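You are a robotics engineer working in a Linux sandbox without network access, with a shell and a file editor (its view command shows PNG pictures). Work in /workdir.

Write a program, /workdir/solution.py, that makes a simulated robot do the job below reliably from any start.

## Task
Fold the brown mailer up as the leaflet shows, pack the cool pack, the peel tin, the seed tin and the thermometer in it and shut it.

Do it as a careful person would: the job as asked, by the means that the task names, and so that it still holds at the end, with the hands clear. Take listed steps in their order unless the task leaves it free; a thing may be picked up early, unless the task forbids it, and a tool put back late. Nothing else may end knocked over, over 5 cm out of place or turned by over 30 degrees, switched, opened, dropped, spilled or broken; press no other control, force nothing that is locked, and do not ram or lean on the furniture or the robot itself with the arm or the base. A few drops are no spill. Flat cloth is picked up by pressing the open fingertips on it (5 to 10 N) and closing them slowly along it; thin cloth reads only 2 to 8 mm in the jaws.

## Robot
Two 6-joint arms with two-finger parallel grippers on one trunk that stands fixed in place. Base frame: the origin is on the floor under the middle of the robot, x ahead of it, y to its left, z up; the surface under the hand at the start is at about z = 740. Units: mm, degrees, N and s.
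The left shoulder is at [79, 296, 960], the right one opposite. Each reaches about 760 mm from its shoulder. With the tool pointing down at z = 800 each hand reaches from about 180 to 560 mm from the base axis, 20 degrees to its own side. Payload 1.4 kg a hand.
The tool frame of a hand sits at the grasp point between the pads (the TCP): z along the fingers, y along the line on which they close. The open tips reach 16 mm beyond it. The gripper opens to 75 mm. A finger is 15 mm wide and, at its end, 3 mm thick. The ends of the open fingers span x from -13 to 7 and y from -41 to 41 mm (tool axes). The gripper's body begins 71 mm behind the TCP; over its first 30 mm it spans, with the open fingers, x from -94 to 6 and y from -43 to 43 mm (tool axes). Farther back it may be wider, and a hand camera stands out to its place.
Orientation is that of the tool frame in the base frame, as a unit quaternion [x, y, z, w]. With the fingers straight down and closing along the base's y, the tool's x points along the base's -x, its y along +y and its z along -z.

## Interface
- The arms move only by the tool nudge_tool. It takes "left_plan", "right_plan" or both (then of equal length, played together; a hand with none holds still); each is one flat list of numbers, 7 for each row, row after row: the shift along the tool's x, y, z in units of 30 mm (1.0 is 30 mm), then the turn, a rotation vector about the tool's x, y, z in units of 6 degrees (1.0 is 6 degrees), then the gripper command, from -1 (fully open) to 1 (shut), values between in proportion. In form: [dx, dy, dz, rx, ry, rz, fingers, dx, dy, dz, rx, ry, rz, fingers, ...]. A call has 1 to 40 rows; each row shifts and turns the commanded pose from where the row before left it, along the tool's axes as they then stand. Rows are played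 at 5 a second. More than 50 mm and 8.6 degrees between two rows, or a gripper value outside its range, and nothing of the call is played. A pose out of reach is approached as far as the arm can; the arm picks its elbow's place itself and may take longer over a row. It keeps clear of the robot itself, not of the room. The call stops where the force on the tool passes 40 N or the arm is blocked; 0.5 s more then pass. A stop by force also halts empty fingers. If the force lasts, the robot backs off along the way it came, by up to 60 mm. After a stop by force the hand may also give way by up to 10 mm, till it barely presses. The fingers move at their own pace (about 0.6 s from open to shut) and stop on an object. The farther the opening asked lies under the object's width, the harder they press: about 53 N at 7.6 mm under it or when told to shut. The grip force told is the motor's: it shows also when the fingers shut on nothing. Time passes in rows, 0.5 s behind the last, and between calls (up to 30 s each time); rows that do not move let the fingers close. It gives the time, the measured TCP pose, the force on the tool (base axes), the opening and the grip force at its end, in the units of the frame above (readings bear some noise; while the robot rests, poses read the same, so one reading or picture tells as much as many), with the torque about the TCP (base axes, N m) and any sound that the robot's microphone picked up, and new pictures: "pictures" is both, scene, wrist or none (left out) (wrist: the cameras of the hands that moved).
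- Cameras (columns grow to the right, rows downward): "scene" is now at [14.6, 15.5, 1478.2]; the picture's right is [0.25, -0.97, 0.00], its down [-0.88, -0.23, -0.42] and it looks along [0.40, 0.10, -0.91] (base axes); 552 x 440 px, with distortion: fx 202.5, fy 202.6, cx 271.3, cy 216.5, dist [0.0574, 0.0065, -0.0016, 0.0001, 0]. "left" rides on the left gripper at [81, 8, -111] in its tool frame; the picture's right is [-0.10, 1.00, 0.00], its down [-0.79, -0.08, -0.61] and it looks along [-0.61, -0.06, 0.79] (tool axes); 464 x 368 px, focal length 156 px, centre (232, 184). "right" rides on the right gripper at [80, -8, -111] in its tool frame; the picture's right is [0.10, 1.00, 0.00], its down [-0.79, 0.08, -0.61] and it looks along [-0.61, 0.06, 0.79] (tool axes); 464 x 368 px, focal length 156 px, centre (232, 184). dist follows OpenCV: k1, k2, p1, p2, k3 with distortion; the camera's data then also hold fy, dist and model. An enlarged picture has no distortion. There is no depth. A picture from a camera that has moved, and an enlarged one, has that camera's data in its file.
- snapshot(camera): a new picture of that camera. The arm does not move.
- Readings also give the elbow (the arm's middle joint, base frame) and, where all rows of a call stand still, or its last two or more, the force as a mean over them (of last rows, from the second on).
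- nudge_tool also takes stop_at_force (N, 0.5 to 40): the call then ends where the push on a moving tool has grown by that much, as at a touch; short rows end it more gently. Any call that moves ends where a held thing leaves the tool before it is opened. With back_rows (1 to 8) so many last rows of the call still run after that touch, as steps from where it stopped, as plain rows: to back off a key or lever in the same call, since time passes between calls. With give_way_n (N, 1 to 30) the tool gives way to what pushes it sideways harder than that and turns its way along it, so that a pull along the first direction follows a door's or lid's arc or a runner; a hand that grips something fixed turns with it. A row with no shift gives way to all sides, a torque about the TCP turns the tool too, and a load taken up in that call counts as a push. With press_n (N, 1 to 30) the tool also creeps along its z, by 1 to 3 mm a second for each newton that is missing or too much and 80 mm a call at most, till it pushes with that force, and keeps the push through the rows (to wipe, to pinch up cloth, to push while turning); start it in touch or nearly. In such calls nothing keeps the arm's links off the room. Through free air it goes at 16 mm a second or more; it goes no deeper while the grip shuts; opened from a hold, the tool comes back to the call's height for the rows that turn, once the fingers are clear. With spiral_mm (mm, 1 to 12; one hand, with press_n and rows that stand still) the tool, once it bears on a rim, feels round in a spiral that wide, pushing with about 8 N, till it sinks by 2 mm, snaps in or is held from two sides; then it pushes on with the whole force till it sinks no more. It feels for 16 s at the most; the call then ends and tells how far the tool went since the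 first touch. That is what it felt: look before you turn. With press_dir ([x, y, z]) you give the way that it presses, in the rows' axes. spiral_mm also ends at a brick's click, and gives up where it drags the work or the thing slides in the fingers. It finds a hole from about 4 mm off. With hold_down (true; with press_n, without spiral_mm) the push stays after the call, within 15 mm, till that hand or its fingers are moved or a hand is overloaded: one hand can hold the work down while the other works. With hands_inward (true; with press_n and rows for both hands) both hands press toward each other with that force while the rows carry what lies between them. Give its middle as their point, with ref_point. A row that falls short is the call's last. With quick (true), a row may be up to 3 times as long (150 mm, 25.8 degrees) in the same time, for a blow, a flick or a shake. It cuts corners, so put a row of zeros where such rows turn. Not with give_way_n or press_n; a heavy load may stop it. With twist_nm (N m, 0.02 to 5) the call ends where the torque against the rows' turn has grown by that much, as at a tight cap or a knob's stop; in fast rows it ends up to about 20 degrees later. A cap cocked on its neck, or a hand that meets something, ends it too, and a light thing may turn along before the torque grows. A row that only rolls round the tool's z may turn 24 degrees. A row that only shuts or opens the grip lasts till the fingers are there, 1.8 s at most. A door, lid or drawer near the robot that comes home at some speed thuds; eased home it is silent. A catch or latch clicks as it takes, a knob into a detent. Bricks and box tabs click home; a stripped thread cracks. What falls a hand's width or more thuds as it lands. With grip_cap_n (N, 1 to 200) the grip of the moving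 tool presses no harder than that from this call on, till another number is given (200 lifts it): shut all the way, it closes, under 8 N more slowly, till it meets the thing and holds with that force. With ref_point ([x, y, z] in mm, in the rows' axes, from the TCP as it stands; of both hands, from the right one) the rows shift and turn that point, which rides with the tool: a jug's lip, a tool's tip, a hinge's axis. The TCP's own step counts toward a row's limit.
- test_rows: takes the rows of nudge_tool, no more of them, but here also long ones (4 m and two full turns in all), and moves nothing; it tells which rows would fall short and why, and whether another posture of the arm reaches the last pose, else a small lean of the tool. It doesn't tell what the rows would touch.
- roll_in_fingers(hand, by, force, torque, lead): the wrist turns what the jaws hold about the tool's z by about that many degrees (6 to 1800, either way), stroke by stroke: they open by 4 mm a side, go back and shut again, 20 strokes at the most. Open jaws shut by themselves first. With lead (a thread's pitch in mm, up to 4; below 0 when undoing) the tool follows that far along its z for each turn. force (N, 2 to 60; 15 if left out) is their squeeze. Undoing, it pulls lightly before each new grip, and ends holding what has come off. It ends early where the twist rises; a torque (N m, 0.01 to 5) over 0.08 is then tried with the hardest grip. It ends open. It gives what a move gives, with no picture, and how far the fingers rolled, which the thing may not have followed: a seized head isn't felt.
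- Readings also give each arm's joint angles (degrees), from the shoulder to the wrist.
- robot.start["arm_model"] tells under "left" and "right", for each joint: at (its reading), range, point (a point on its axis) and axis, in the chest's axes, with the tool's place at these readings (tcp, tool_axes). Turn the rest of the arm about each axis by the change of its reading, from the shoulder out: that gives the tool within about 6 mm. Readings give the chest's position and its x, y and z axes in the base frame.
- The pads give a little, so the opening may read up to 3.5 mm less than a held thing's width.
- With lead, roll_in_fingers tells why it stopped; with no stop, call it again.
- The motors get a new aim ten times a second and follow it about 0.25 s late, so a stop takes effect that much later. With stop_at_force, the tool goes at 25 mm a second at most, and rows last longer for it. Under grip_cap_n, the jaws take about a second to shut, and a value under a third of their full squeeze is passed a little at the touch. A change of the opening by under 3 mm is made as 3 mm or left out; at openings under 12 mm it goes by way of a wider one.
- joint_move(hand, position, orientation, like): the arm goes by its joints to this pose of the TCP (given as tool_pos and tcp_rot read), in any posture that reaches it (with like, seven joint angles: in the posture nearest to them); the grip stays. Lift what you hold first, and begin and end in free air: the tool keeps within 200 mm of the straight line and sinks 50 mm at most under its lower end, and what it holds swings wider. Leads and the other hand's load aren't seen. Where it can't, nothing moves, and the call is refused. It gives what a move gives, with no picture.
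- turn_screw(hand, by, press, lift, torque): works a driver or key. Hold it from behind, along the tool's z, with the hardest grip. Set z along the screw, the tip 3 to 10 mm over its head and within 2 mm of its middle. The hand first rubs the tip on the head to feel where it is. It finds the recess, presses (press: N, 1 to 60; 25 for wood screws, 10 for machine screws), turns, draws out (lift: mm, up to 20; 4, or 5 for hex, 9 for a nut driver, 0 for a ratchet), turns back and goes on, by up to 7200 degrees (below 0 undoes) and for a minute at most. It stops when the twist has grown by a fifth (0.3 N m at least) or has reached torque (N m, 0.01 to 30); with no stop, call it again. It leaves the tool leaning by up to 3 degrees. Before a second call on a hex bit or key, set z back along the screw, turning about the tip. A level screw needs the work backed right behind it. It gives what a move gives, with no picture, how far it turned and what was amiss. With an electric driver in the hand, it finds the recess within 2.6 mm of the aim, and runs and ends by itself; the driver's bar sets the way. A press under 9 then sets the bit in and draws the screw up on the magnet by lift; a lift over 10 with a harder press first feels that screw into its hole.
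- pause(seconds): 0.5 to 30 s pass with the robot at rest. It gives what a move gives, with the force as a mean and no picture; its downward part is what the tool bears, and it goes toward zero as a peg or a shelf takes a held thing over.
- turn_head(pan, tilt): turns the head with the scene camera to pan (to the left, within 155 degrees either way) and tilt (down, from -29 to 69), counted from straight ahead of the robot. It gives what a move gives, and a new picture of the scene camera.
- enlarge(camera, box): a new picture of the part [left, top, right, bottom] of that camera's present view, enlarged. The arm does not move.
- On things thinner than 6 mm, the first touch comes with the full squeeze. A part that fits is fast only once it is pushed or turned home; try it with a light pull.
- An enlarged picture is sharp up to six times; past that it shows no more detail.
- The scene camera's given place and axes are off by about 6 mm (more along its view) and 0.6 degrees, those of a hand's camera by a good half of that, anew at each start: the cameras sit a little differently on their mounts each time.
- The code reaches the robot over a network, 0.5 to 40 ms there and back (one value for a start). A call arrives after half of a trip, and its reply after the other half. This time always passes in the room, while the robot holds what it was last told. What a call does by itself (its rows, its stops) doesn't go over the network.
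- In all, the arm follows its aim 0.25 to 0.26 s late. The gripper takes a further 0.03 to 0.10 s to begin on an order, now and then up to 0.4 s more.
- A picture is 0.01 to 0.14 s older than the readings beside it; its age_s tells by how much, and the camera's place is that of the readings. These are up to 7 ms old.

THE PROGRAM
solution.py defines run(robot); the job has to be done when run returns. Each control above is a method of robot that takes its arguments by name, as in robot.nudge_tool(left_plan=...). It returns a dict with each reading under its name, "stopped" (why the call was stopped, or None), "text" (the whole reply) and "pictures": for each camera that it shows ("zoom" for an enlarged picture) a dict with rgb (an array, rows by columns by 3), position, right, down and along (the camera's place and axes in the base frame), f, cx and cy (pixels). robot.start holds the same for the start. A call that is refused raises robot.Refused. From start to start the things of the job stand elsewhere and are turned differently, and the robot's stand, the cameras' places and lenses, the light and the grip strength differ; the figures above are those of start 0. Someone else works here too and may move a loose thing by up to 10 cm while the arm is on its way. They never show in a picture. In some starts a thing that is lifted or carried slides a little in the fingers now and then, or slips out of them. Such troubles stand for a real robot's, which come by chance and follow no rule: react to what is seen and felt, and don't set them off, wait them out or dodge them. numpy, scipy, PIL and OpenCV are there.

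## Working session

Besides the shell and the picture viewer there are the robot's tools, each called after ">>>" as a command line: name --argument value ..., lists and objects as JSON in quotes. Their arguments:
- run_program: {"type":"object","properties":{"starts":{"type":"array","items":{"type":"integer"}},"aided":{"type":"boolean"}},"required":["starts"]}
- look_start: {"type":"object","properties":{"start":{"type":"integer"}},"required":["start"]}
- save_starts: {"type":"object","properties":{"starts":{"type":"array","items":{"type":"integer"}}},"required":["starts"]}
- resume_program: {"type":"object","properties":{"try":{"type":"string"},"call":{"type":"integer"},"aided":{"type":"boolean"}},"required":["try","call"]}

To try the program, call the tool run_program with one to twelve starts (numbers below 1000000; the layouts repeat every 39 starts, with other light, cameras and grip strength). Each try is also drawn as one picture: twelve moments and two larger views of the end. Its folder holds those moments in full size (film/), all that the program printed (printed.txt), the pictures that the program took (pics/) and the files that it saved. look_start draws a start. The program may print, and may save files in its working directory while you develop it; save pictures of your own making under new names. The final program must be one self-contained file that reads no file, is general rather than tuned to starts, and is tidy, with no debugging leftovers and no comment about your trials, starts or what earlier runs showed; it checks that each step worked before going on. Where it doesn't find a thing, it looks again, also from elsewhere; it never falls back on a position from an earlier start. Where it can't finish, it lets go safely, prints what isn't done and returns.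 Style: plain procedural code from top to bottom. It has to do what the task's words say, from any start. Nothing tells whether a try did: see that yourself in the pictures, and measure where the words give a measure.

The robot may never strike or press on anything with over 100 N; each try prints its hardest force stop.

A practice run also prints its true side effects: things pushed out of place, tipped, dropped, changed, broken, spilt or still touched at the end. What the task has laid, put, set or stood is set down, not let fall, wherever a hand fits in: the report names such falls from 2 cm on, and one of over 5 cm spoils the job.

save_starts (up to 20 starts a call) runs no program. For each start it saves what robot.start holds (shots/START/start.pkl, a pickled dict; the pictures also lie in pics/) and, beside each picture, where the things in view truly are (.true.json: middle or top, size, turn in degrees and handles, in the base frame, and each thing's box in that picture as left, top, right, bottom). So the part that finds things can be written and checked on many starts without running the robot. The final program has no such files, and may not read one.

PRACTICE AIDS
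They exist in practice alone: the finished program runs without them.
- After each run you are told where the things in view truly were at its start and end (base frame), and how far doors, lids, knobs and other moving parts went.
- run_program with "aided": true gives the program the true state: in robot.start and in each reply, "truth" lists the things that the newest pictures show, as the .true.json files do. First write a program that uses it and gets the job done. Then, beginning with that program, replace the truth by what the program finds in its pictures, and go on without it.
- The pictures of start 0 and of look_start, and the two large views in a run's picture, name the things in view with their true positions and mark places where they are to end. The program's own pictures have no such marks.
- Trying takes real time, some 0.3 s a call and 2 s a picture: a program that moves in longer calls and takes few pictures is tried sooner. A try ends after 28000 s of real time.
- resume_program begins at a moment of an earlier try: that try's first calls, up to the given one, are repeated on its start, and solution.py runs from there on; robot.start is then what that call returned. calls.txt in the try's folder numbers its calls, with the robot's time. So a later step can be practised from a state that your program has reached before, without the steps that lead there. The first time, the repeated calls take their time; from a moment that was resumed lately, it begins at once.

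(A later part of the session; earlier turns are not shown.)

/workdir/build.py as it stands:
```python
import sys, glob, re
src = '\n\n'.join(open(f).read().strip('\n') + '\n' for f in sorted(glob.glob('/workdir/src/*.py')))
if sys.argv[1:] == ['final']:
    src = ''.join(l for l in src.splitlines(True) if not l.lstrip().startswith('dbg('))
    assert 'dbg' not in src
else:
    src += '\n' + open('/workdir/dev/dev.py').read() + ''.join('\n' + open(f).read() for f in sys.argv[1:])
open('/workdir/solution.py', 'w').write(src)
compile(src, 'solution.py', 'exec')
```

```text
truly, at the end (base frame, mm): brown mailer middle [398.0, 4.0, 741.0], turned -88.0 degrees; brown mailer left wall top middle [395.0, 94.0, 799.0], turned to 92.7 degrees (shut 90.0, open 0.0); brown mailer left front ear middle [363.0, 93.0, 770.0], turned to 89.5 degrees (shut 90.0, open 0.0); brown mailer left outer wall middle [395.0, 98.0, 771.0], turned to 89.5 degrees (shut 90.0, open 0.0); brown mailer left inner wall middle [395.0, 91.0, 771.0], turned to 86.6 degrees (shut 90.0, open 0.0); brown mailer left lid wing middle [395.0, 85.0, 776.0], turned to 92.6 degrees (shut 90.0, open 0.0); brown mailer right wall top middle [401.0, -86.0, 800.0], turned to 88.6 degrees (shut 90.0, open 0.0); brown mailer right front ear middle [369.0, -87.0, 770.0], turned to 89.5 degrees (shut 90.0, open 0.0); brown mailer right outer wall middle [401.0, -89.0, 771.0], turned to 89.5 degrees (shut 90.0, open 0.0); brown mailer right inner wall middle [400.0, -82.0, 771.0], turned to 90.7 degrees (shut 90.0, open 0.0); brown mailer right lid wing middle [400.0, -77.0, 776.0], turned to 93.3 degrees (shut 90.0, open 0.0); brown mailer front wall middle [341.0, 2.0, 770.0], turned to 89.1 degrees (shut 90.0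, open 0.0); brown mailer lid middle [398.0, 4.0, 797.0], turned to 91.1 degrees (shut 90.0, open 0.0); brown mailer tuck flap middle [344.0, 2.0, 769.0], turned to 88.5 degrees (shut 90.0, open 0.0); brown mailer back wall middle [453.0, 6.0, 771.0], turned to 91.3 degrees (shut 90.0, open 0.0)
truly, parts that move: brown mailer left front ear turns from 90 (shut) to 0 (open) degrees: -0 at the start, -27.9 to 147.8 on the way, 89.5 at the end; brown mailer front wall turns from 90 (shut) to 0 (open) degrees: 0 at the start, 0 to 146.9 on the way, 89.1 at the end; brown mailer lid turns from 90 (shut) to 0 (open) degrees: -0 at the start, -55 to 91.1 on the way, 91.1 at the end; brown mailer left outer wall turns from 90 (shut) to 0 (open) degrees: -0 at the start, -0.2 to 90.5 on the way, 89.5 at the end; brown mailer back wall turns from 90 (shut) to 0 (open) degrees: -0 at the start, -0.1 to 151.2 on the way, 91.3 at the end; brown mailer left wall top turns from 90 (shut) to 0 (open) degrees: -0 at the start, -1.4 to 98.5 on the way, 92.7 at the end; brown mailer left lid wing turns from 90 (shut) to 0 (open) degrees: 0 at the start, 0 to 157.1 on the way, 92.6 at the end; brown mailer tuck flap turns from 90 (shut) to 0 (open) degrees: -0 at the start, -0 to 132.3 on the way, 88.5 at the end
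91 STOPPED stopped in row 5 (left hand): the held thing left the tool; the commanded pose i
91 FAILED moving the cool pack aside stopped in row 5 (left hand): the held thing left the tool; the commanded pose is now the measured one
100 AGAIN moving the cool pack aside
231 AGAIN lifting the tuck flap
347 AGAIN lifting the right inner wall
389 STOPPED stopped in row 14 (right hand): the force on the tool passed its limit at 42 N (
389 FAILED folding the right side wall stopped in row 14 (right hand): the force on the tool passed its limit at 42 N (the readings are from after the stop); the commanded pose is now the measured one
397 AGAIN folding the right side wall
433 AGAIN lifting the left inner wall
461 STOPPED stopped in row 7 (left hand): the held thing left the tool; the commanded pose i
588 STOPPED stopped in row 9 (left hand): the held thing left the tool; the commanded pose i
618 AGAIN shutting the lid
The mailer is folded, packed and shut.

start 294: the program ran to its end; ended at 1152 s after 620 calls; force stops 2, the hardest at 40 N; side effects: none; picture: runs/136_start294/film.png
truly, at the start (base frame, mm): brown mailer middle [389.0, -7.0, 741.0], turned 41.0 degrees; cool pack middle [386.0, 360.0, 749.0], turned -120.0 degrees; brown mailer inside top [387.0, -4.0, 743.0], turned 41.0 degrees; peel tin middle [610.0, 251.0, 749.0], turned 120.0 degrees; seed tin middle [529.0, -241.0, 749.0], turned 27.0 degrees; thermometer middle [424.0, -229.0, 748.0], turned -109.0 degrees; brown mailer right lid wing middle [356.0, 190.0, 741.0], turned to 0.0 degrees (shut 90.0, open 0.0); brown mailer right back ear middle [421.0, 132.0, 741.0], turned to 0.0 degrees (shut 90.0, open 0.0); brown mailer lid middle [278.0, 121.0, 741.0], turned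 to -0.0 degrees (shut 90.0, open 0.0); brown mailer back wall middle [333.0, 58.0, 741.0], turned to -0.0 degrees (shut 90.0, open 0.0); brown mailer tuck flap middle [226.0, 182.0, 741.0], turned to -0.0 degrees (shut 90.0, open 0.0); brown mailer right outer wall middle [482.0, 74.0, 741.0], turned to -0.0 degrees (shut 90.0, open 0.0); brown mailer right wall top middle [506.0, 95.0, 741.0], turned to 0.0 degrees (shut 90.0, open 0.0); brown mailer right inner wall middle [530.0, 116.0, 741.0], turned to 0.0 degrees (shut 90.0, open 0.0); brown mailer left lid wing middle [200.0, 55.0, 741.0], turned to 0.0 degrees (shut 90.0, open 0.0); brown mailer left back ear middle [247.0, -18.0, 741.0], turned to 0.0 degrees (shut 90.0, open 0.0)
truly, at the end (base frame, mm): brown mailer middle [414.0, 10.0, 741.0], turned -87.0 degrees; brown mailer left wall top middle [409.0, 100.0, 799.0], turned to 92.8 degrees (shut 90.0, open 0.0); brown mailer left front ear middle [377.0, 98.0, 770.0], turned to 89.5 degrees (shut 90.0, open 0.0); brown mailer left outer wall middle [408.0, 103.0, 771.0], turned to 89.5 degrees (shut 90.0, open 0.0); brown mailer left inner wall middle [409.0, 96.0, 771.0], turned to 86.4 degrees (shut 90.0, open 0.0); brown mailer left lid wing middle [409.0, 91.0, 776.0], turned to 92.1 degrees (shut 90.0, open 0.0); brown mailer right front ear middle [387.0, -82.0, 770.0], turned to 89.5 degrees (shut 90.0, open 0.0); brown mailer right wall top middle [419.0, -80.0, 799.0], turned to 91.7 degrees (shut 90.0, open 0.0); brown mailer right outer wall middle [419.0, -84.0, 771.0], turned to 89.5 degrees (shut 90.0, open 0.0); brown mailer right inner wall middle [419.0, -77.0, 771.0], turned to 87.6 degrees (shut 90.0, open 0.0); brown mailer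 right lid wing middle [419.0, -70.0, 776.0], turned to 96.1 degrees (shut 90.0, open 0.0); brown mailer front wall middle [357.0, 6.0, 770.0], turned to 89.1 degrees (shut 90.0, open 0.0); brown mailer tuck flap middle [360.0, 7.0, 769.0], turned to 88.5 degrees (shut 90.0, open 0.0); brown mailer lid middle [414.0, 10.0, 797.0], turned to 91.1 degrees (shut 90.0, open 0.0); brown mailer back wall middle [469.0, 13.0, 771.0], turned to 91.3 degrees (shut 90.0, open 0.0)
truly, parts that move: brown mailer right lid wing turns from 90 (shut) to 0 (open) degrees: 0 at the start, -7.4 to 162.4 on the way, 96.1 at the end; brown mailer right back ear turns from 90 (shut) to 0 (open) degrees: 0 at the start, -34.8 to 141.2 on the way, 89.5 at the end; brown mailer lid turns from 90 (shut) to 0 (open) degrees: -0 at the start, -50.8 to 91.1 on the way, 91.1 at the end; brown mailer back wall turns from 90 (shut) to 0 (open) degrees: -0 at the start, -0.1 to 149.9 on the way, 91.3 at the end; brown mailer tuck flap turns from 90 (shut) to 0 (open) degrees: -0 at the start, -0 to 126.2 on the way, 88.5 at the end; brown mailer right outer wall turns from 90 (shut) to 0 (open) degrees: -0 at the start, -0.1 to 90.4 on the way, 89.5 at the end; brown mailer right wall top turns from 90 (shut) to 0 (open) degrees: 0 at the start, -1.4 to 93.9 on the way, 91.7 at the end; brown mailer right inner wall turns from 90 (shut) to 0 (open) degrees: 0 at the start, 0 to 111.2 on the way, 87.6 at the end
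133 STOPPED stopped in row 19 (right hand): the force on the tool passed its limit at 40 N (
133 FAILED sliding the blank into place stopped in row 19 (right hand): the force on the tool passed its limit at 40 N (the readings are from after the stop); the commanded pose is now the measured one
141 AGAIN sliding the blank into place
336 STOPPED stopped in row 8 (right hand): the held thing left the tool; the commanded pose 
381 STOPPED stopped in row 1 (right hand): the force on the tool passed its limit at 40 N (t
381 FAILED folding the left side wall stopped in row 1 (right hand): the force on the tool passed its limit at 40 N (the readings are from after the stop); the commanded pose is now the measured one
389 AGAIN folding the left side wall
397 STOPPED stopped in row 8 (left hand): the held thing left the tool; the commanded pose i
431 AGAIN packing the cool pack
435 FAILED packing the cool pack the thing is no longer there
442 AGAIN packing the cool pack
446 FAILED packing the cool pack the thing is no longer there
453 AGAIN packing the cool pack
563 STOPPED stopped in row 9 (left hand): the held thing left the tool; the commanded pose i
593 AGAIN shutting the lid
The mailer is folded, packed and shut.

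start 296: the program ran to its end; ended at 1117 s after 611 calls; force stops 0; side effects: none; picture: runs/136_start296/film.png
truly, at the start (base frame, mm): brown mailer middle [303.0, -31.0, 741.0], turned -142.0 degrees; cool pack middle [293.0, 180.0, 749.0], turned -122.0 degrees; brown mailer inside top [306.0, -34.0, 743.0], turned -142.0 degrees; peel tin middle [359.0, 291.0, 749.0], turned 53.0 degrees; seed tin middle [426.0, -335.0, 749.0], turned -100.0 degrees; thermometer middle [231.0, -273.0, 748.0], turned 95.0 degrees; brown mailer left front ear middle [341.0, 106.0, 741.0], turned to -0.0 degrees (shut 90.0, open 0.0); brown mailer front wall middle [250.0, 36.0, 741.0], turned to 0.0 degrees (shut 90.0, open 0.0); brown mailer left outer wall middle [399.0, 45.0, 741.0], turned to -0.0 degrees (shut 90.0, open 0.0); brown mailer left wall top middle [425.0, 65.0, 741.0], turned to 0.0 degrees (shut 90.0, open 0.0); brown mailer left inner wall middle [450.0, 85.0, 741.0], turned to 0.0 degrees (shut 90.0, open 0.0); brown mailer right back ear middle [265.0, -168.0, 741.0], turned to 0.0 degrees (shut 90.0, open 0.0); brown mailer back wall middle [356.0, -98.0, 741.0], turned to -0.0 degrees (shut 90.0, open 0.0); brown mailer right lid wing middle [328.0, -229.0, 741.0], turned to 0.0 degrees (shut 90.0, open 0.0); brown mailer right outer wall middle [207.0, -107.0, 741.0], turned to -0.0 degrees (shut 90.0, open 0.0); brown mailer lid middle [408.0, -164.0, 741.0], turned to -0.0 degrees (shut 90.0, open 0.0)
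truly, at the end (base frame, mm): brown mailer middle [411.0, 1.0, 741.0], turned -91.0 degrees; brown mailer left wall top middle [412.0, 92.0, 800.0], turned to 89.2 degrees (shut 90.0, open 0.0); brown mailer right wall top middle [410.0, -89.0, 799.0], turned to 91.9 degrees (shut 90.0, open 0.0); brown mailer left front ear middle [380.0, 92.0, 770.0], turned to 89.5 degrees (shut 90.0, open 0.0); brown mailer left outer wall middle [412.0, 95.0, 771.0], turned to 89.5 degrees (shut 90.0, open 0.0); brown mailer right outer wall middle [410.0, -92.0, 771.0], turned to 89.5 degrees (shut 90.0, open 0.0); brown mailer left inner wall middle [412.0, 88.0, 771.0], turned to 90.1 degrees (shut 90.0, open 0.0); brown mailer right inner wall middle [410.0, -85.0, 771.0], turned to 87.4 degrees (shut 90.0, open 0.0); brown mailer left lid wing middle [412.0, 82.0, 776.0], turned to 94.7 degrees (shut 90.0, open 0.0); brown mailer right lid wing middle [411.0, -78.0, 776.0], turned to 96.5 degrees (shut 90.0, open 0.0); brown mailer front wall middle [354.0, 2.0, 770.0], turned to 89.1 degrees (shut 90.0, open 0.0); brown mailer tuck flap middle [357.0, 2.0, 769.0], turned to 88.5 degrees (shut 90.0, open 0.0); brown mailer lid middle [412.0, 1.0, 797.0], turned to 91.1 degrees (shut 90.0, open 0.0); brown mailer back wall middle [467.0, 1.0, 771.0], turned to 91.3 degrees (shut 90.0, open 0.0)
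truly, parts that move: brown mailer left front ear turns from 90 (shut) to 0 (open) degrees: -0 at the start, -28.6 to 146.4 on the way, 89.5 at the end; brown mailer front wall turns from 90 (shut) to 0 (open) degrees: 0 at the start, 0 to 147.1 on the way, 89.1 at the end; brown mailer left outer wall turns from 90 (shut) to 0 (open) degrees: -0 at the start, -0.2 to 90.5 on the way, 89.5 at the end; brown mailer left wall top turns from 90 (shut) to 0 (open) degrees: 0 at the start, -0.5 to 99.4 on the way, 89.2 at the end; brown mailer left inner wall turns from 90 (shut) to 0 (open) degrees: 0 at the start, 0 to 110.4 on the way, 90.1 at the end; brown mailer right back ear turns from 90 (shut) to 0 (open) degrees: 0 at the start, -58.9 to 142.7 on the way, 89.5 at the end; brown mailer back wall turns from 90 (shut) to 0 (open) degrees: -0 at the start, -0.5 to 156.6 on the way, 91.3 at the end; brown mailer right lid wing turns from 90 (shut) to 0 (open) degrees: 0 at the start, 0 to 163.1 on the way, 96.5 at the end
155 AGAIN sliding the blank into place
212 AGAIN lifting the front wall
367 STOPPED stopped in row 7 (right hand): the held thing left the tool; the commanded pose 
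411 STOPPED stopped in row 8 (left hand): the held thing left the tool; the commanded pose i
432 FAILED packing the cool pack the thing is no longer there
444 AGAIN packing the cool pack
583 AGAIN shutting the lid
595 STOPPED stopped in row 2 (right hand): the held thing left the tool; the commanded pose 
The mailer is folded, packed and shut.

start 297: the program ran to its end; ended at 1067 s after 580 calls; force stops 0; side effects: none; picture: runs/136_start297/film.png
truly, at the start (base frame, mm): brown mailer middle [415.0, -8.0, 741.0], turned -72.0 degrees; cool pack middle [483.0, 480.0, 749.0], turned -146.0 degrees; brown mailer inside top [419.0, -6.0, 743.0], turned -72.0 degrees; peel tin middle [507.0, 230.0, 749.0], turned -20.0 degrees; seed tin middle [605.0, -152.0, 749.0], turned -138.0 degrees; thermometer middle [508.0, -347.0, 748.0], turned -20.0 degrees; brown mailer right front ear middle [372.0, -143.0, 741.0], turned to -0.0 degrees (shut 90.0, open 0.0); brown mailer front wall middle [335.0, -35.0, 741.0], turned to 0.0 degrees (shut 90.0, open 0.0); brown mailer right outer wall middle [454.0, -124.0, 741.0], turned to -0.0 degrees (shut 90.0, open 0.0); brown mailer right wall top middle [464.0, -155.0, 741.0], turned to 0.0 degrees (shut 90.0, open 0.0); brown mailer right inner wall middle [474.0, -185.0, 741.0], turned to 0.0 degrees (shut 90.0, open 0.0); brown mailer left front ear middle [299.0, 75.0, 741.0], turned to -0.0 degrees (shut 90.0, open 0.0); brown mailer right back ear middle [532.0, -90.0, 741.0], turned to 0.0 degrees (shut 90.0, open 0.0); brown mailer back wall middle [497.0, 19.0, 741.0], turned to -0.0 degrees (shut 90.0, open 0.0); brown mailer left outer wall middle [377.0, 109.0, 741.0], turned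 to -0.0 degrees (shut 90.0, open 0.0); brown mailer left wall top middle [367.0, 139.0, 741.0], turned to 0.0 degrees (shut 90.0, open 0.0)
truly, at the end (base frame, mm): brown mailer middle [404.0, 12.0, 741.0], turned -89.0 degrees; brown mailer left wall top middle [403.0, 102.0, 799.0], turned to 92.7 degrees (shut 90.0, open 0.0); brown mailer left front ear middle [371.0, 101.0, 770.0], turned to 89.5 degrees (shut 90.0, open 0.0); brown mailer left outer wall middle [403.0, 105.0, 771.0], turned to 89.5 degrees (shut 90.0, open 0.0); brown mailer left inner wall middle [403.0, 98.0, 771.0], turned to 86.5 degrees (shut 90.0, open 0.0); brown mailer left lid wing middle [403.0, 93.0, 776.0], turned to 93.3 degrees (shut 90.0, open 0.0); brown mailer right wall top middle [406.0, -78.0, 799.0], turned to 92.1 degrees (shut 90.0, open 0.0); brown mailer right front ear middle [374.0, -79.0, 770.0], turned to 89.5 degrees (shut 90.0, open 0.0); brown mailer right outer wall middle [406.0, -82.0, 771.0], turned to 89.5 degrees (shut 90.0, open 0.0); brown mailer right inner wall middle [406.0, -75.0, 771.0], turned to 87.2 degrees (shut 90.0, open 0.0); brown mailer right lid wing middle [406.0, -68.0, 776.0], turned to 96.5 degrees (shut 90.0, open 0.0); brown mailer front wall middle [347.0, 11.0, 770.0], turned to 89.1 degrees (shut 90.0, open 0.0); brown mailer tuck flap middle [350.0, 11.0, 769.0], turned to 88.5 degrees (shut 90.0, open 0.0); brown mailer lid middle [405.0, 12.0, 797.0], turned to 91.1 degrees (shut 90.0, open 0.0); brown mailer back wall middle [460.0, 13.0, 771.0], turned to 91.3 degrees (shut 90.0, open 0.0)
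truly, parts that move: brown mailer right front ear turns from 90 (shut) to 0 (open) degrees: -0 at the start, -32.5 to 143.9 on the way, 89.5 at the end; brown mailer front wall turns from 90 (shut) to 0 (open) degrees: 0 at the start, 0 to 148 on the way, 89.1 at the end; brown mailer right outer wall turns from 90 (shut) to 0 (open) degrees: -0 at the start, -0.2 to 90.4 on the way, 89.5 at the end; brown mailer right wall top turns from 90 (shut) to 0 (open) degrees: 0 at the start, -1.4 to 96.8 on the way, 92.1 at the end; brown mailer right inner wall turns from 90 (shut) to 0 (open) degrees: 0 at the start, -0.1 to 110.6 on the way, 87.2 at the end; brown mailer left front ear turns from 90 (shut) to 0 (open) degrees: -0 at the start, -32.5 to 149.3 on the way, 89.5 at the end; brown mailer right back ear turns from 90 (shut) to 0 (open) degrees: 0 at the start, -67 to 143.6 on the way, 89.5 at the end; brown mailer back wall turns from 90 (shut) to 0 (open) degrees: -0 at the start, -0.2 to 159.2 on the way, 91.3 at the end
138 AGAIN sliding the blank into place
146 AGAIN sliding the blank into place
345 STOPPED stopped in row 7 (right hand): the held thing left the tool; the commanded pose 
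392 STOPPED stopped in row 8 (left hand): the held thing left the tool; the commanded pose i
553 AGAIN shutting the lid
The mailer is folded, packed and shut.

start 298: the program ran to its end; ended at 1043 s after 556 calls; force stops 1, the hardest at 40 N; side effects: none; picture: runs/136_start298/film.png
truly, at the start (base frame, mm): brown mailer middle [487.0, 157.0, 741.0], turned -152.0 degrees; cool pack middle [490.0, 369.0, 749.0], turned -148.0 degrees; brown mailer inside top [489.0, 154.0, 743.0], turned -152.0 degrees; peel tin middle [597.0, 354.0, 749.0], turned -67.0 degrees; seed tin middle [360.0, -350.0, 749.0], turned -57.0 degrees; brown mailer right inner wall middle [322.0, 70.0, 741.0], turned to 0.0 degrees (shut 90.0, open 0.0); brown mailer right wall top middle [351.0, 85.0, 741.0], turned to 0.0 degrees (shut 90.0, open 0.0); brown mailer right back ear middle [425.0, 29.0, 741.0], turned to 0.0 degrees (shut 90.0, open 0.0); brown mailer right outer wall middle [379.0, 100.0, 741.0], turned to -0.0 degrees (shut 90.0, open 0.0); brown mailer right lid wing middle [476.0, -42.0, 741.0], turned to 0.0 degrees (shut 90.0, open 0.0); brown mailer right front ear middle [346.0, 178.0, 741.0], turned to -0.0 degrees (shut 90.0, open 0.0); brown mailer back wall middle [528.0, 82.0, 741.0], turned to -0.0 degrees (shut 90.0, open 0.0); brown mailer lid middle [567.0, 8.0, 741.0], turned to -0.0 degrees (shut 90.0, open 0.0); brown mailer front wall middle [447.0, 233.0, 741.0], turned to 0.0 degrees (shut 90.0, open 0.0); brown mailer tuck flap middle [605.0, -63.0, 741.0], turned to -0.0 degrees (shut 90.0, open 0.0); brown mailer left front ear middle [549.0, 286.0, 741.0], turned to -0.0 degrees (shut 90.0, open 0.0)
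truly, at the end (base frame, mm): brown mailer middle [396.0, 0.0, 741.0], turned -91.0 degrees; brown mailer left wall top middle [397.0, 90.0, 799.0], turned to 92.9 degrees (shut 90.0, open 0.0); brown mailer right wall top middle [395.0, -90.0, 799.0], turned to 91.6 degrees (shut 90.0, open 0.0); brown mailer left front ear middle [365.0, 90.0, 770.0], turned to 89.5 degrees (shut 90.0, open 0.0); brown mailer right front ear middle [363.0, -90.0, 770.0], turned to 89.5 degrees (shut 90.0, open 0.0); brown mailer left outer wall middle [397.0, 93.0, 771.0], turned to 89.5 degrees (shut 90.0, open 0.0); brown mailer right outer wall middle [395.0, -94.0, 771.0], turned to 89.5 degrees (shut 90.0, open 0.0); brown mailer left inner wall middle [397.0, 86.0, 771.0], turned to 86.4 degrees (shut 90.0, open 0.0); brown mailer right inner wall middle [395.0, -87.0, 771.0], turned to 87.7 degrees (shut 90.0, open 0.0); brown mailer left lid wing middle [398.0, 80.0, 776.0], turned to 93.9 degrees (shut 90.0, open 0.0); brown mailer right lid wing middle [395.0, -80.0, 776.0], turned to 96.3 degrees (shut 90.0, open 0.0); brown mailer front wall middle [339.0, 0.0, 770.0], turned to 89.1 degrees (shut 90.0, open 0.0); brown mailer tuck flap middle [342.0, 0.0, 769.0], turned to 88.5 degrees (shut 90.0, open 0.0); brown mailer lid middle [396.0, 0.0, 797.0], turned to 91.1 degrees (shut 90.0, open 0.0); brown mailer back wall middle [452.0, -1.0, 771.0], turned to 91.3 degrees (shut 90.0, open 0.0)
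truly, parts that move: brown mailer right inner wall turns from 90 (shut) to 0 (open) degrees: 0 at the start, 0 to 110.8 on the way, 87.7 at the end; brown mailer right wall top turns from 90 (shut) to 0 (open) degrees: 0 at the start, -0.3 to 96.7 on the way, 91.6 at the end; brown mailer right back ear turns from 90 (shut) to 0 (open) degrees: 0 at the start, -68.3 to 142.5 on the way, 89.5 at the end; brown mailer right outer wall turns from 90 (shut) to 0 (open) degrees: -0 at the start, -0.5 to 90.5 on the way, 89.5 at the end; brown mailer right lid wing turns from 90 (shut) to 0 (open) degrees: 0 at the start, 0 to 162.5 on the way, 96.3 at the end; brown mailer right front ear turns from 90 (shut) to 0 (open) degrees: -0 at the start, -29 to 144.1 on the way, 89.5 at the end; brown mailer back wall turns from 90 (shut) to 0 (open) degrees: -0 at the start, -0.1 to 159.5 on the way, 91.3 at the end; brown mailer lid turns from 90 (shut) to 0 (open) degrees: -0 at the start, -62.8 to 91.1 on the way, 91.1 at the end
111 STOPPED stopped in row 14 (right hand): the force on the tool passed its limit at 40 N (
111 FAILED sliding the blank into place stopped in row 14 (right hand): the force on the tool passed its limit at 40 N (the readings are from after the stop); the commanded pose is now the measured one
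119 AGAIN sliding the blank into place
127 AGAIN sliding the blank into place
194 STOPPED stopped in row 6 (right hand): the held thing left the tool; the commanded pose 
327 STOPPED stopped in row 8 (right hand): the held thing left the tool; the commanded pose 
373 STOPPED stopped in row 7 (left hand): the held thing left the tool; the commanded pose i
529 AGAIN shutting the lid
The mailer is folded, packed and shut.
```

```bash
cd /workdir; python3 build.py final; cmp solution.py tmp/final_4.py && echo same
```

```text
same
```

>>> run_program --starts '[299,300,301,303,304,305,306,307,308,309,310,311]'

```text
start 299: the program ran to its end; ended at 993 s after 543 calls; force stops 1, the hardest at 40 N; side effects: none; picture: runs/137_start299/film.png
truly, at the start (base frame, mm): brown mailer middle [354.0, -91.0, 741.0], turned -46.0 degrees; cool pack middle [291.0, 179.0, 749.0], turned 57.0 degrees; brown mailer inside top [357.0, -88.0, 743.0], turned -46.0 degrees; peel tin middle [429.0, 261.0, 749.0], turned 60.0 degrees; seed tin middle [343.0, -442.0, 749.0], turned 144.0 degrees; thermometer middle [440.0, -349.0, 748.0], turned -170.0 degrees; brown mailer left wall top middle [246.0, 19.0, 741.0], turned to 0.0 degrees (shut 90.0, open 0.0); brown mailer left inner wall middle [223.0, 42.0, 741.0], turned to 0.0 degrees (shut 90.0, open 0.0); brown mailer left outer wall middle [268.0, -4.0, 741.0], turned to -0.0 degrees (shut 90.0, open 0.0); brown mailer left back ear middle [334.0, 50.0, 741.0], turned to 0.0 degrees (shut 90.0, open 0.0); brown mailer right front ear middle [374.0, -232.0, 741.0], turned to -0.0 degrees (shut 90.0, open 0.0); brown mailer left front ear middle [214.0, -68.0, 741.0], turned to -0.0 degrees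 (shut 90.0, open 0.0); brown mailer right wall top middle [463.0, -202.0, 741.0], turned to 0.0 degrees (shut 90.0, open 0.0); brown mailer right outer wall middle [440.0, -179.0, 741.0], turned to -0.0 degrees (shut 90.0, open 0.0); brown mailer left lid wing middle [403.0, 102.0, 741.0], turned to 0.0 degrees (shut 90.0, open 0.0); brown mailer right inner wall middle [485.0, -224.0, 741.0], turned to 0.0 degrees (shut 90.0, open 0.0)
truly, at the end (base frame, mm): brown mailer middle [391.0, 0.0, 741.0], turned -91.0 degrees; brown mailer right wall top middle [390.0, -90.0, 800.0], turned to 90.5 degrees (shut 90.0, open 0.0); brown mailer right front ear middle [358.0, -90.0, 770.0], turned to 89.5 degrees (shut 90.0, open 0.0); brown mailer left wall top middle [392.0, 90.0, 799.0], turned to 93.8 degrees (shut 90.0, open 0.0); brown mailer left front ear middle [360.0, 90.0, 770.0], turned to 89.5 degrees (shut 90.0, open 0.0); brown mailer right outer wall middle [390.0, -94.0, 771.0], turned to 89.5 degrees (shut 90.0, open 0.0); brown mailer left outer wall middle [392.0, 93.0, 771.0], turned to 89.5 degrees (shut 90.0, open 0.0); brown mailer right inner wall middle [390.0, -87.0, 771.0], turned to 88.8 degrees (shut 90.0, open 0.0); brown mailer right lid wing middle [390.0, -80.0, 776.0], turned to 94.7 degrees (shut 90.0, open 0.0); brown mailer left inner wall middle [392.0, 86.0, 771.0], turned to 85.5 degrees (shut 90.0, open 0.0); brown mailer left lid wing middle [392.0, 80.0, 776.0], turned to 94.1 degrees (shut 90.0, open 0.0); brown mailer front wall middle [334.0, 1.0, 770.0], turned to 89.2 degrees (shut 90.0, open 0.0); brown mailer tuck flap middle [337.0, 1.0, 769.0], turned to 88.4 degrees (shut 90.0, open 0.0); brown mailer lid middle [391.0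, 0.0, 797.0], turned to 91.1 degrees (shut 90.0, open 0.0); brown mailer back wall middle [447.0, -1.0, 771.0], turned to 91.3 degrees (shut 90.0, open 0.0)
truly, parts that move: brown mailer left wall top turns from 90 (shut) to 0 (open) degrees: 0 at the start, -0.5 to 99.3 on the way, 93.8 at the end; brown mailer left inner wall turns from 90 (shut) to 0 (open) degrees: 0 at the start, -0.1 to 100.7 on the way, 85.5 at the end; brown mailer left outer wall turns from 90 (shut) to 0 (open) degrees: -0 at the start, -0.2 to 90.4 on the way, 89.5 at the end; brown mailer left back ear turns from 90 (shut) to 0 (open) degrees: 0 at the start, -57.8 to 144.7 on the way, 89.5 at the end; brown mailer right front ear turns from 90 (shut) to 0 (open) degrees: -0 at the start, -27.9 to 143.5 on the way, 89.5 at the end; brown mailer left front ear turns from 90 (shut) to 0 (open) degrees: -0 at the start, -27.9 to 146.9 on the way, 89.5 at the end; brown mailer right wall top turns from 90 (shut) to 0 (open) degrees: 0 at the start, -1.3 to 94.6 on the way, 90.5 at the end; brown mailer right outer wall turns from 90 (shut) to 0 (open) degrees: -0 at the start, -0.2 to 90.4 on the way, 89.5 at the end
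The mailer is folded, packed and shut.

start 300: the program ran to its end; ended at 1075 s after 603 calls; force stops 0; side effects: none; picture: runs/137_start300/film.png
truly, at the start (base frame, mm): brown mailer middle [307.0, -89.0, 741.0], turned -35.0 degrees; cool pack middle [240.0, 256.0, 749.0], turned -97.0 degrees; brown mailer inside top [310.0, -86.0, 743.0], turned -35.0 degrees; peel tin middle [356.0, 267.0, 749.0], turned -145.0 degrees; seed tin middle [256.0, -311.0, 749.0], turned 71.0 degrees; thermometer middle [210.0, -443.0, 748.0], turned -19.0 degrees; brown mailer right front ear middle [352.0, -224.0, 741.0], turned to -0.0 degrees (shut 90.0, open 0.0); brown mailer right wall top middle [434.0, -179.0, 741.0], turned to 0.0 degrees (shut 90.0, open 0.0); brown mailer right inner wall middle [459.0, -197.0, 741.0], turned to 0.0 degrees (shut 90.0, open 0.0); brown mailer right outer wall middle [407.0, -160.0, 741.0], turned to -0.0 degrees (shut 90.0, open 0.0); brown mailer left back ear middle [262.0, 46.0, 741.0], turned to 0.0 degrees (shut 90.0, open 0.0); brown mailer front wall middle [258.0, -159.0, 741.0], turned to 0.0 degrees (shut 90.0, open 0.0); brown mailer left lid wing middle [321.0, 110.0, 741.0], turned to 0.0 degrees (shut 90.0, open 0.0); brown mailer left outer wall middle [207.0, -18.0, 741.0], turned to -0.0 degrees (shut 90.0, open 0.0); brown mailer left wall top middle [181.0, 0.0, 741.0], turned to -0.0 degrees (shut 90.0, open 0.0); brown mailer back wall middle [357.0, -19.0, 741.0], turned to -0.0 degrees (shut 90.0, open 0.0)
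truly, at the end (base frame, mm): brown mailer middle [404.0, -3.0, 741.0], turned -90.0 degrees; brown mailer right wall top middle [404.0, -93.0, 799.0], turned to 91.4 degrees (shut 90.0, open 0.0); brown mailer right front ear middle [372.0, -93.0, 770.0], turned to 89.5 degrees (shut 90.0, open 0.0); brown mailer left wall top middle [403.0, 87.0, 799.0], turned to 92.7 degrees (shut 90.0, open 0.0); brown mailer left front ear middle [371.0, 87.0, 770.0], turned to 89.5 degrees (shut 90.0, open 0.0); brown mailer right outer wall middle [404.0, -96.0, 771.0], turned to 89.5 degrees (shut 90.0, open 0.0); brown mailer left outer wall middle [403.0, 91.0, 771.0], turned to 89.5 degrees (shut 90.0, open 0.0); brown mailer right inner wall middle [404.0, -89.0, 771.0], turned to 87.9 degrees (shut 90.0, open 0.0); brown mailer right lid wing middle [404.0, -83.0, 776.0], turned to 94.2 degrees (shut 90.0, open 0.0); brown mailer left inner wall middle [403.0, 84.0, 771.0], turned to 86.6 degrees (shut 90.0, open 0.0); brown mailer left lid wing middle [403.0, 77.0, 776.0], turned to 96.1 degrees (shut 90.0, open 0.0); brown mailer front wall middle [347.0, -3.0, 770.0], turned to 89.1 degrees (shut 90.0, open 0.0); brown mailer tuck flap middle [350.0, -3.0, 769.0], turned to 88.5 degrees (shut 90.0, open 0.0); brown mailer lid middle [404.0, -3.0, 797.0], turned to 91.1 degrees (shut 90.0, open 0.0); brown mailer back wall middle [459.0, -2.0, 771.0], turned to 91.3 degrees (shut 90.0, open 0.0)
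truly, parts that move: brown mailer right front ear turns from 90 (shut) to 0 (open) degrees: -0 at the start, -31.1 to 144.5 on the way, 89.5 at the end; brown mailer right wall top turns from 90 (shut) to 0 (open) degrees: 0 at the start, -0.3 to 93.7 on the way, 91.4 at the end; brown mailer right inner wall turns from 90 (shut) to 0 (open) degrees: 0 at the start, 0 to 109.9 on the way, 87.9 at the end; brown mailer right outer wall turns from 90 (shut) to 0 (open) degrees: -0 at the start, -0.2 to 90.4 on the way, 89.5 at the end; brown mailer left back ear turns from 90 (shut) to 0 (open) degrees: 0 at the start, -69.2 to 146.5 on the way, 89.5 at the end; brown mailer front wall turns from 90 (shut) to 0 (open) degrees: 0 at the start, 0 to 147.7 on the way, 89.1 at the end; brown mailer left lid wing turns from 90 (shut) to 0 (open) degrees: 0 at the start, 0 to 162.1 on the way, 96.1 at the end; brown mailer left outer wall turns from 90 (shut) to 0 (open) degrees: -0 at the start, -0.2 to 90.4 on the way, 89.5 at the end
The mailer is folded, packed and shut.

start 301: the program ran to its end; ended at 1062 s after 571 calls; force stops 0; side effects: none; picture: runs/137_start301/film.png
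truly, at the start (base frame, mm): brown mailer middle [455.0, 211.0, 741.0], turned -134.0 degrees; cool pack middle [378.0, 405.0, 749.0], turned -114.0 degrees; brown mailer inside top [457.0, 208.0, 743.0], turned -134.0 degrees; peel tin middle [513.0, 496.0, 749.0], turned -71.0 degrees; seed tin middle [366.0, -46.0, 749.0], turned -147.0 degrees; thermometer middle [474.0, -64.0, 748.0], turned -52.0 degrees; brown mailer right front ear middle [314.0, 187.0, 741.0], turned to -0.0 degrees (shut 90.0, open 0.0); brown mailer front wall middle [393.0, 270.0, 741.0], turned to 0.0 degrees (shut 90.0, open 0.0); brown mailer right outer wall middle [369.0, 123.0, 741.0], turned to -0.0 degrees (shut 90.0, open 0.0); brown mailer right wall top middle [347.0, 100.0, 741.0], turned to 0.0 degrees (shut 90.0, open 0.0); brown mailer left front ear middle [474.0, 352.0, 741.0], turned to -0.0 degrees (shut 90.0, open 0.0); brown mailer right inner wall middle [325.0, 77.0, 741.0], turned to 0.0 degrees (shut 90.0, open 0.0); brown mailer left outer wall middle [540.0, 299.0, 741.0], turned to -0.0 degrees (shut 90.0, open 0.0); brown mailer right back ear middle [435.0, 70.0, 741.0], turned to 0.0 degrees (shut 90.0, open 0.0); brown mailer back wall middle [516.0, 151.0, 741.0], turned to -0.0 degrees (shut 90.0, open 0.0); brown mailer left wall top middle [562.0, 322.0, 741.0], turned to 0.0 degrees (shut 90.0, open 0.0)
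truly, at the end (base frame, mm): brown mailer middle [402.0, -3.0, 741.0], turned -89.0 degrees; brown mailer left wall top middle [401.0, 87.0, 799.0], turned to 93.2 degrees (shut 90.0, open 0.0); brown mailer right wall top middle [404.0, -93.0, 799.0], turned to 91.1 degrees (shut 90.0, open 0.0); brown mailer left front ear middle [369.0, 87.0, 770.0], turned to 89.5 degrees (shut 90.0, open 0.0); brown mailer left outer wall middle [401.0, 91.0, 771.0], turned to 89.5 degrees (shut 90.0, open 0.0); brown mailer right outer wall middle [404.0, -96.0, 771.0], turned to 89.5 degrees (shut 90.0, open 0.0); brown mailer left inner wall middle [401.0, 83.0, 771.0], turned to 86.1 degrees (shut 90.0, open 0.0); brown mailer right inner wall middle [404.0, -89.0, 771.0], turned to 88.2 degrees (shut 90.0, open 0.0); brown mailer left lid wing middle [401.0, 77.0, 776.0], turned to 94.7 degrees (shut 90.0, open 0.0); brown mailer right lid wing middle [404.0, -83.0, 776.0], turned to 95.2 degrees (shut 90.0, open 0.0); brown mailer front wall middle [345.0, -4.0, 770.0], turned to 89.1 degrees (shut 90.0, open 0.0); brown mailer tuck flap middle [348.0, -4.0, 769.0], turned to 88.5 degrees (shut 90.0, open 0.0); brown mailer lid middle [403.0, -3.0, 797.0], turned to 91.1 degrees (shut 90.0, open 0.0); brown mailer back wall middle [458.0, -2.0, 771.0], turned to 91.3 degrees (shut 90.0, open 0.0)
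truly, parts that move: brown mailer right front ear turns from 90 (shut) to 0 (open) degrees: -0 at the start, -55.3 to 144.6 on the way, 89.5 at the end; brown mailer front wall turns from 90 (shut) to 0 (open) degrees: 0 at the start, 0 to 153.9 on the way, 89.1 at the end; brown mailer right outer wall turns from 90 (shut) to 0 (open) degrees: -0 at the start, -0.2 to 90.4 on the way, 89.5 at the end; brown mailer right wall top turns from 90 (shut) to 0 (open) degrees: 0 at the start, -0.3 to 98.1 on the way, 91.1 at the end; brown mailer left front ear turns from 90 (shut) to 0 (open) degrees: -0 at the start, -55.3 to 147.9 on the way, 89.5 at the end; brown mailer right inner wall turns from 90 (shut) to 0 (open) degrees: 0 at the start, -0.1 to 111.2 on the way, 88.2 at the end; brown mailer left outer wall turns from 90 (shut) to 0 (open) degrees: -0 at the start, -0.2 to 90.5 on the way, 89.5 at the end; brown mailer right back ear turns from 90 (shut) to 0 (open) degrees: 0 at the start, -57 to 144.1 on the way, 89.5 at the end
The mailer is folded, packed and shut.

start 303: the program ran to its end; ended at 1030 s after 574 calls; force stops 0; side effects: none; picture: runs/137_start303/film.png
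truly, at the start (base frame, mm): brown mailer middle [423.0, -20.0, 741.0], turned -35.0 degrees; cool pack middle [512.0, 323.0, 749.0], turned 55.0 degrees; brown mailer inside top [425.0, -17.0, 743.0], turned -35.0 degrees; peel tin middle [358.0, 248.0, 749.0], turned -5.0 degrees; seed tin middle [307.0, -290.0, 749.0], turned -142.0 degrees; thermometer middle [388.0, -308.0, 748.0], turned -6.0 degrees; brown mailer left back ear middle [378.0, 115.0, 741.0], turned to 0.0 degrees (shut 90.0, open 0.0); brown mailer left lid wing middle [437.0, 179.0, 741.0], turned to 0.0 degrees (shut 90.0, open 0.0); brown mailer left wall top middle [297.0, 70.0, 741.0], turned to 0.0 degrees (shut 90.0, open 0.0); brown mailer left inner wall middle [271.0, 88.0, 741.0], turned to 0.0 degrees (shut 90.0, open 0.0); brown mailer left outer wall middle [323.0, 51.0, 741.0], turned to -0.0 degrees (shut 90.0, open 0.0); brown mailer front wall middle [373.0, -89.0, 741.0], turned to 0.0 degrees (shut 90.0, open 0.0); brown mailer back wall middle [472.0, 50.0, 741.0], turned to -0.0 degrees (shut 90.0, open 0.0); brown mailer lid middle [521.0, 118.0, 741.0], turned to -0.0 degrees (shut 90.0, open 0.0); brown mailer left front ear middle [280.0, -22.0, 741.0], turned to -0.0 degrees (shut 90.0, open 0.0); brown mailer right front ear middle [468.0, -155.0, 741.0], turned to -0.0 degrees (shut 90.0, open 0.0)
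truly, at the end (base frame, mm): brown mailer middle [416.0, 15.0, 741.0], turned -90.0 degrees; brown mailer left wall top middle [417.0, 105.0, 799.0], turned to 92.7 degrees (shut 90.0, open 0.0); brown mailer left front ear middle [385.0, 105.0, 770.0], turned to 89.5 degrees (shut 90.0, open 0.0); brown mailer left outer wall middle [417.0, 108.0, 771.0], turned to 89.5 degrees (shut 90.0, open 0.0); brown mailer left inner wall middle [417.0, 101.0, 771.0], turned to 86.6 degrees (shut 90.0, open 0.0); brown mailer left lid wing middle [417.0, 95.0, 776.0], turned to 94.5 degrees (shut 90.0, open 0.0); brown mailer right wall top middle [416.0, -75.0, 800.0], turned to 87.6 degrees (shut 90.0, open 0.0); brown mailer right front ear middle [384.0, -75.0, 770.0], turned to 89.5 degrees (shut 90.0, open 0.0); brown mailer right outer wall middle [416.0, -79.0, 771.0], turned to 89.5 degrees (shut 90.0, open 0.0); brown mailer right inner wall middle [416.0, -71.0, 771.0], turned to 91.7 degrees (shut 90.0, open 0.0); brown mailer right lid wing middle [416.0, -65.0, 776.0], turned to 95.4 degrees (shut 90.0, open 0.0); brown mailer front wall middle [359.0, 15.0, 770.0], turned to 89.1 degrees (shut 90.0, open 0.0); brown mailer tuck flap middle [362.0, 15.0, 769.0], turned to 88.5 degrees (shut 90.0, open 0.0); brown mailer lid middle [417.0, 15.0, 797.0], turned to 91.1 degrees (shut 90.0, open 0.0); brown mailer back wall middle [472.0, 15.0, 771.0], turned to 91.3 degrees (shut 90.0, open 0.0)
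truly, parts that move: brown mailer left back ear turns from 90 (shut) to 0 (open) degrees: 0 at the start, -49.9 to 145.4 on the way, 89.5 at the end; brown mailer left lid wing turns from 90 (shut) to 0 (open) degrees: 0 at the start, -0.1 to 159.5 on the way, 94.5 at the end; brown mailer left wall top turns from 90 (shut) to 0 (open) degrees: 0 at the start, -1.3 to 99.3 on the way, 92.7 at the end; brown mailer left inner wall turns from 90 (shut) to 0 (open) degrees: 0 at the start, -0.1 to 110.8 on the way, 86.6 at the end; brown mailer left outer wall turns from 90 (shut) to 0 (open) degrees: -0 at the start, -0.1 to 90.4 on the way, 89.5 at the end; brown mailer front wall turns from 90 (shut) to 0 (open) degrees: 0 at the start, 0 to 151.6 on the way, 89.1 at the end; brown mailer back wall turns from 90 (shut) to 0 (open) degrees: -0 at the start, -0.1 to 154 on the way, 91.3 at the end; brown mailer lid turns from 90 (shut) to 0 (open) degrees: -0 at the start, -55.6 to 91.1 on the way, 91.1 at the end
The mailer is folded, packed and shut.

start 304: the program ran to its end; ended at 1008 s after 547 calls; force stops 0; side effects: none; picture: runs/137_start304/film.png
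truly, at the start (base frame, mm): brown mailer middle [426.0, -22.0, 741.0], turned -2.0 degrees; cool pack middle [598.0, 411.0, 749.0], turned 89.0 degrees; brown mailer inside top [426.0, -18.0, 743.0], turned -2.0 degrees; peel tin middle [435.0, 367.0, 749.0], turned 122.0 degrees; seed tin middle [339.0, -241.0, 749.0], turned -48.0 degrees; thermometer middle [527.0, -224.0, 748.0], turned 45.0 degrees; brown mailer left front ear middle [309.0, -102.0, 741.0], turned to -0.0 degrees (shut 90.0, open 0.0); brown mailer left lid wing middle [328.0, 152.0, 741.0], turned to 0.0 degrees (shut 90.0, open 0.0); brown mailer tuck flap middle [434.0, 228.0, 741.0], turned to -0.0 degrees (shut 90.0, open 0.0); brown mailer left outer wall middle [304.0, -18.0, 741.0], turned to -0.0 degrees (shut 90.0, open 0.0); brown mailer lid middle [431.0, 148.0, 741.0], turned to -0.0 degrees (shut 90.0, open 0.0); brown mailer left wall top middle [271.0, -17.0, 741.0], turned to -0.0 degrees (shut 90.0, open 0.0); brown mailer front wall middle [424.0, -107.0, 741.0], turned to 0.0 degrees (shut 90.0, open 0.0); brown mailer left inner wall middle [240.0, -16.0, 741.0], turned to -0.0 degrees (shut 90.0, open 0.0); brown mailer left back ear middle [314.0, 66.0, 741.0], turned to 0.0 degrees (shut 90.0, open 0.0); brown mailer back wall middle [429.0, 64.0, 741.0], turned to -0.0 degrees (shut 90.0, open 0.0)
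truly, at the end (base frame, mm): brown mailer middle [413.0, 18.0, 741.0], turned -90.0 degrees; brown mailer left wall top middle [414.0, 108.0, 799.0], turned to 92.8 degrees (shut 90.0, open 0.0); brown mailer left front ear middle [382.0, 108.0, 770.0], turned to 89.5 degrees (shut 90.0, open 0.0); brown mailer left outer wall middle [414.0, 111.0, 771.0], turned to 89.5 degrees (shut 90.0, open 0.0); brown mailer left inner wall middle [414.0, 104.0, 771.0], turned to 86.5 degrees (shut 90.0, open 0.0); brown mailer left lid wing middle [414.0, 99.0, 776.0], turned to 92.2 degrees (shut 90.0, open 0.0); brown mailer right wall top middle [412.0, -72.0, 799.0], turned to 92.0 degrees (shut 90.0, open 0.0); brown mailer right front ear middle [380.0, -72.0, 770.0], turned to 89.5 degrees (shut 90.0, open 0.0); brown mailer right outer wall middle [412.0, -76.0, 771.0], turned to 89.5 degrees (shut 90.0, open 0.0); brown mailer right inner wall middle [412.0, -68.0, 771.0], turned to 87.3 degrees (shut 90.0, open 0.0); brown mailer right lid wing middle [412.0, -62.0, 776.0], turned to 96.5 degrees (shut 90.0, open 0.0); brown mailer front wall middle [356.0, 18.0, 770.0], turned to 89.1 degrees (shut 90.0, open 0.0); brown mailer tuck flap middle [359.0, 18.0, 769.0], turned to 88.4 degrees (shut 90.0, open 0.0); brown mailer lid middle [413.0, 18.0, 797.0], turned to 91.1 degrees (shut 90.0, open 0.0); brown mailer back wall middle [469.0, 17.0, 771.0], turned to 91.3 degrees (shut 90.0, open 0.0)
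truly, parts that move: brown mailer left front ear turns from 90 (shut) to 0 (open) degrees: -0 at the start, -44.5 to 146.7 on the way, 89.5 at the end; brown mailer left lid wing turns from 90 (shut) to 0 (open) degrees: 0 at the start, 0 to 157.7 on the way, 92.2 at the end; brown mailer tuck flap turns from 90 (shut) to 0 (open) degrees: -0 at the start, -0 to 130.5 on the way, 88.4 at the end; brown mailer left outer wall turns from 90 (shut) to 0 (open) degrees: -0 at the start, -0.2 to 90.5 on the way, 89.5 at the end; brown mailer lid turns from 90 (shut) to 0 (open) degrees: -0 at the start, -55 to 91.1 on the way, 91.1 at the end; brown mailer left wall top turns from 90 (shut) to 0 (open) degrees: -0 at the start, -0.8 to 99 on the way, 92.8 at the end; brown mailer front wall turns from 90 (shut) to 0 (open) degrees: 0 at the start, 0 to 150.9 on the way, 89.1 at the end; brown mailer left inner wall turns from 90 (shut) to 0 (open) degrees: -0 at the start, -0.1 to 110 on the way, 86.5 at the end
The mailer is folded, packed and shut.

start 305: the program ran to its end; ended at 1054 s after 588 calls; force stops 0; side effects: none; picture: runs/137_start305/film.png
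truly, at the start (base frame, mm): brown mailer middle [450.0, -18.0, 741.0], turned -80.0 degrees; cool pack middle [327.0, 384.0, 749.0], turned -143.0 degrees; brown mailer inside top [454.0, -17.0, 743.0], turned -80.0 degrees; peel tin middle [466.0, 330.0, 749.0], turned 134.0 degrees; seed tin middle [547.0, -311.0, 749.0], turned -77.0 degrees; thermometer middle [367.0, -300.0, 748.0], turned 116.0 degrees; brown mailer left inner wall middle [418.0, 166.0, 741.0], turned to 0.0 degrees (shut 90.0, open 0.0); brown mailer right front ear middle [387.0, -145.0, 741.0], turned to -0.0 degrees (shut 90.0, open 0.0); brown mailer left wall top middle [423.0, 135.0, 741.0], turned to 0.0 degrees (shut 90.0, open 0.0); brown mailer front wall middle [366.0, -32.0, 741.0], turned to 0.0 degrees (shut 90.0, open 0.0); brown mailer left front ear middle [347.0, 81.0, 741.0], turned to -0.0 degrees (shut 90.0, open 0.0); brown mailer left outer wall middle [429.0, 103.0, 741.0], turned to -0.0 degrees (shut 90.0, open 0.0); brown mailer right outer wall middle [471.0, -138.0, 741.0], turned to -0.0 degrees (shut 90.0, open 0.0); brown mailer right wall top middle [477.0, -170.0, 741.0], turned to 0.0 degrees (shut 90.0, open 0.0); brown mailer left back ear middle [513.0, 110.0, 741.0], turned to 0.0 degrees (shut 90.0, open 0.0); brown mailer right inner wall middle [483.0, -201.0, 741.0], turned to 0.0 degrees (shut 90.0, open 0.0)
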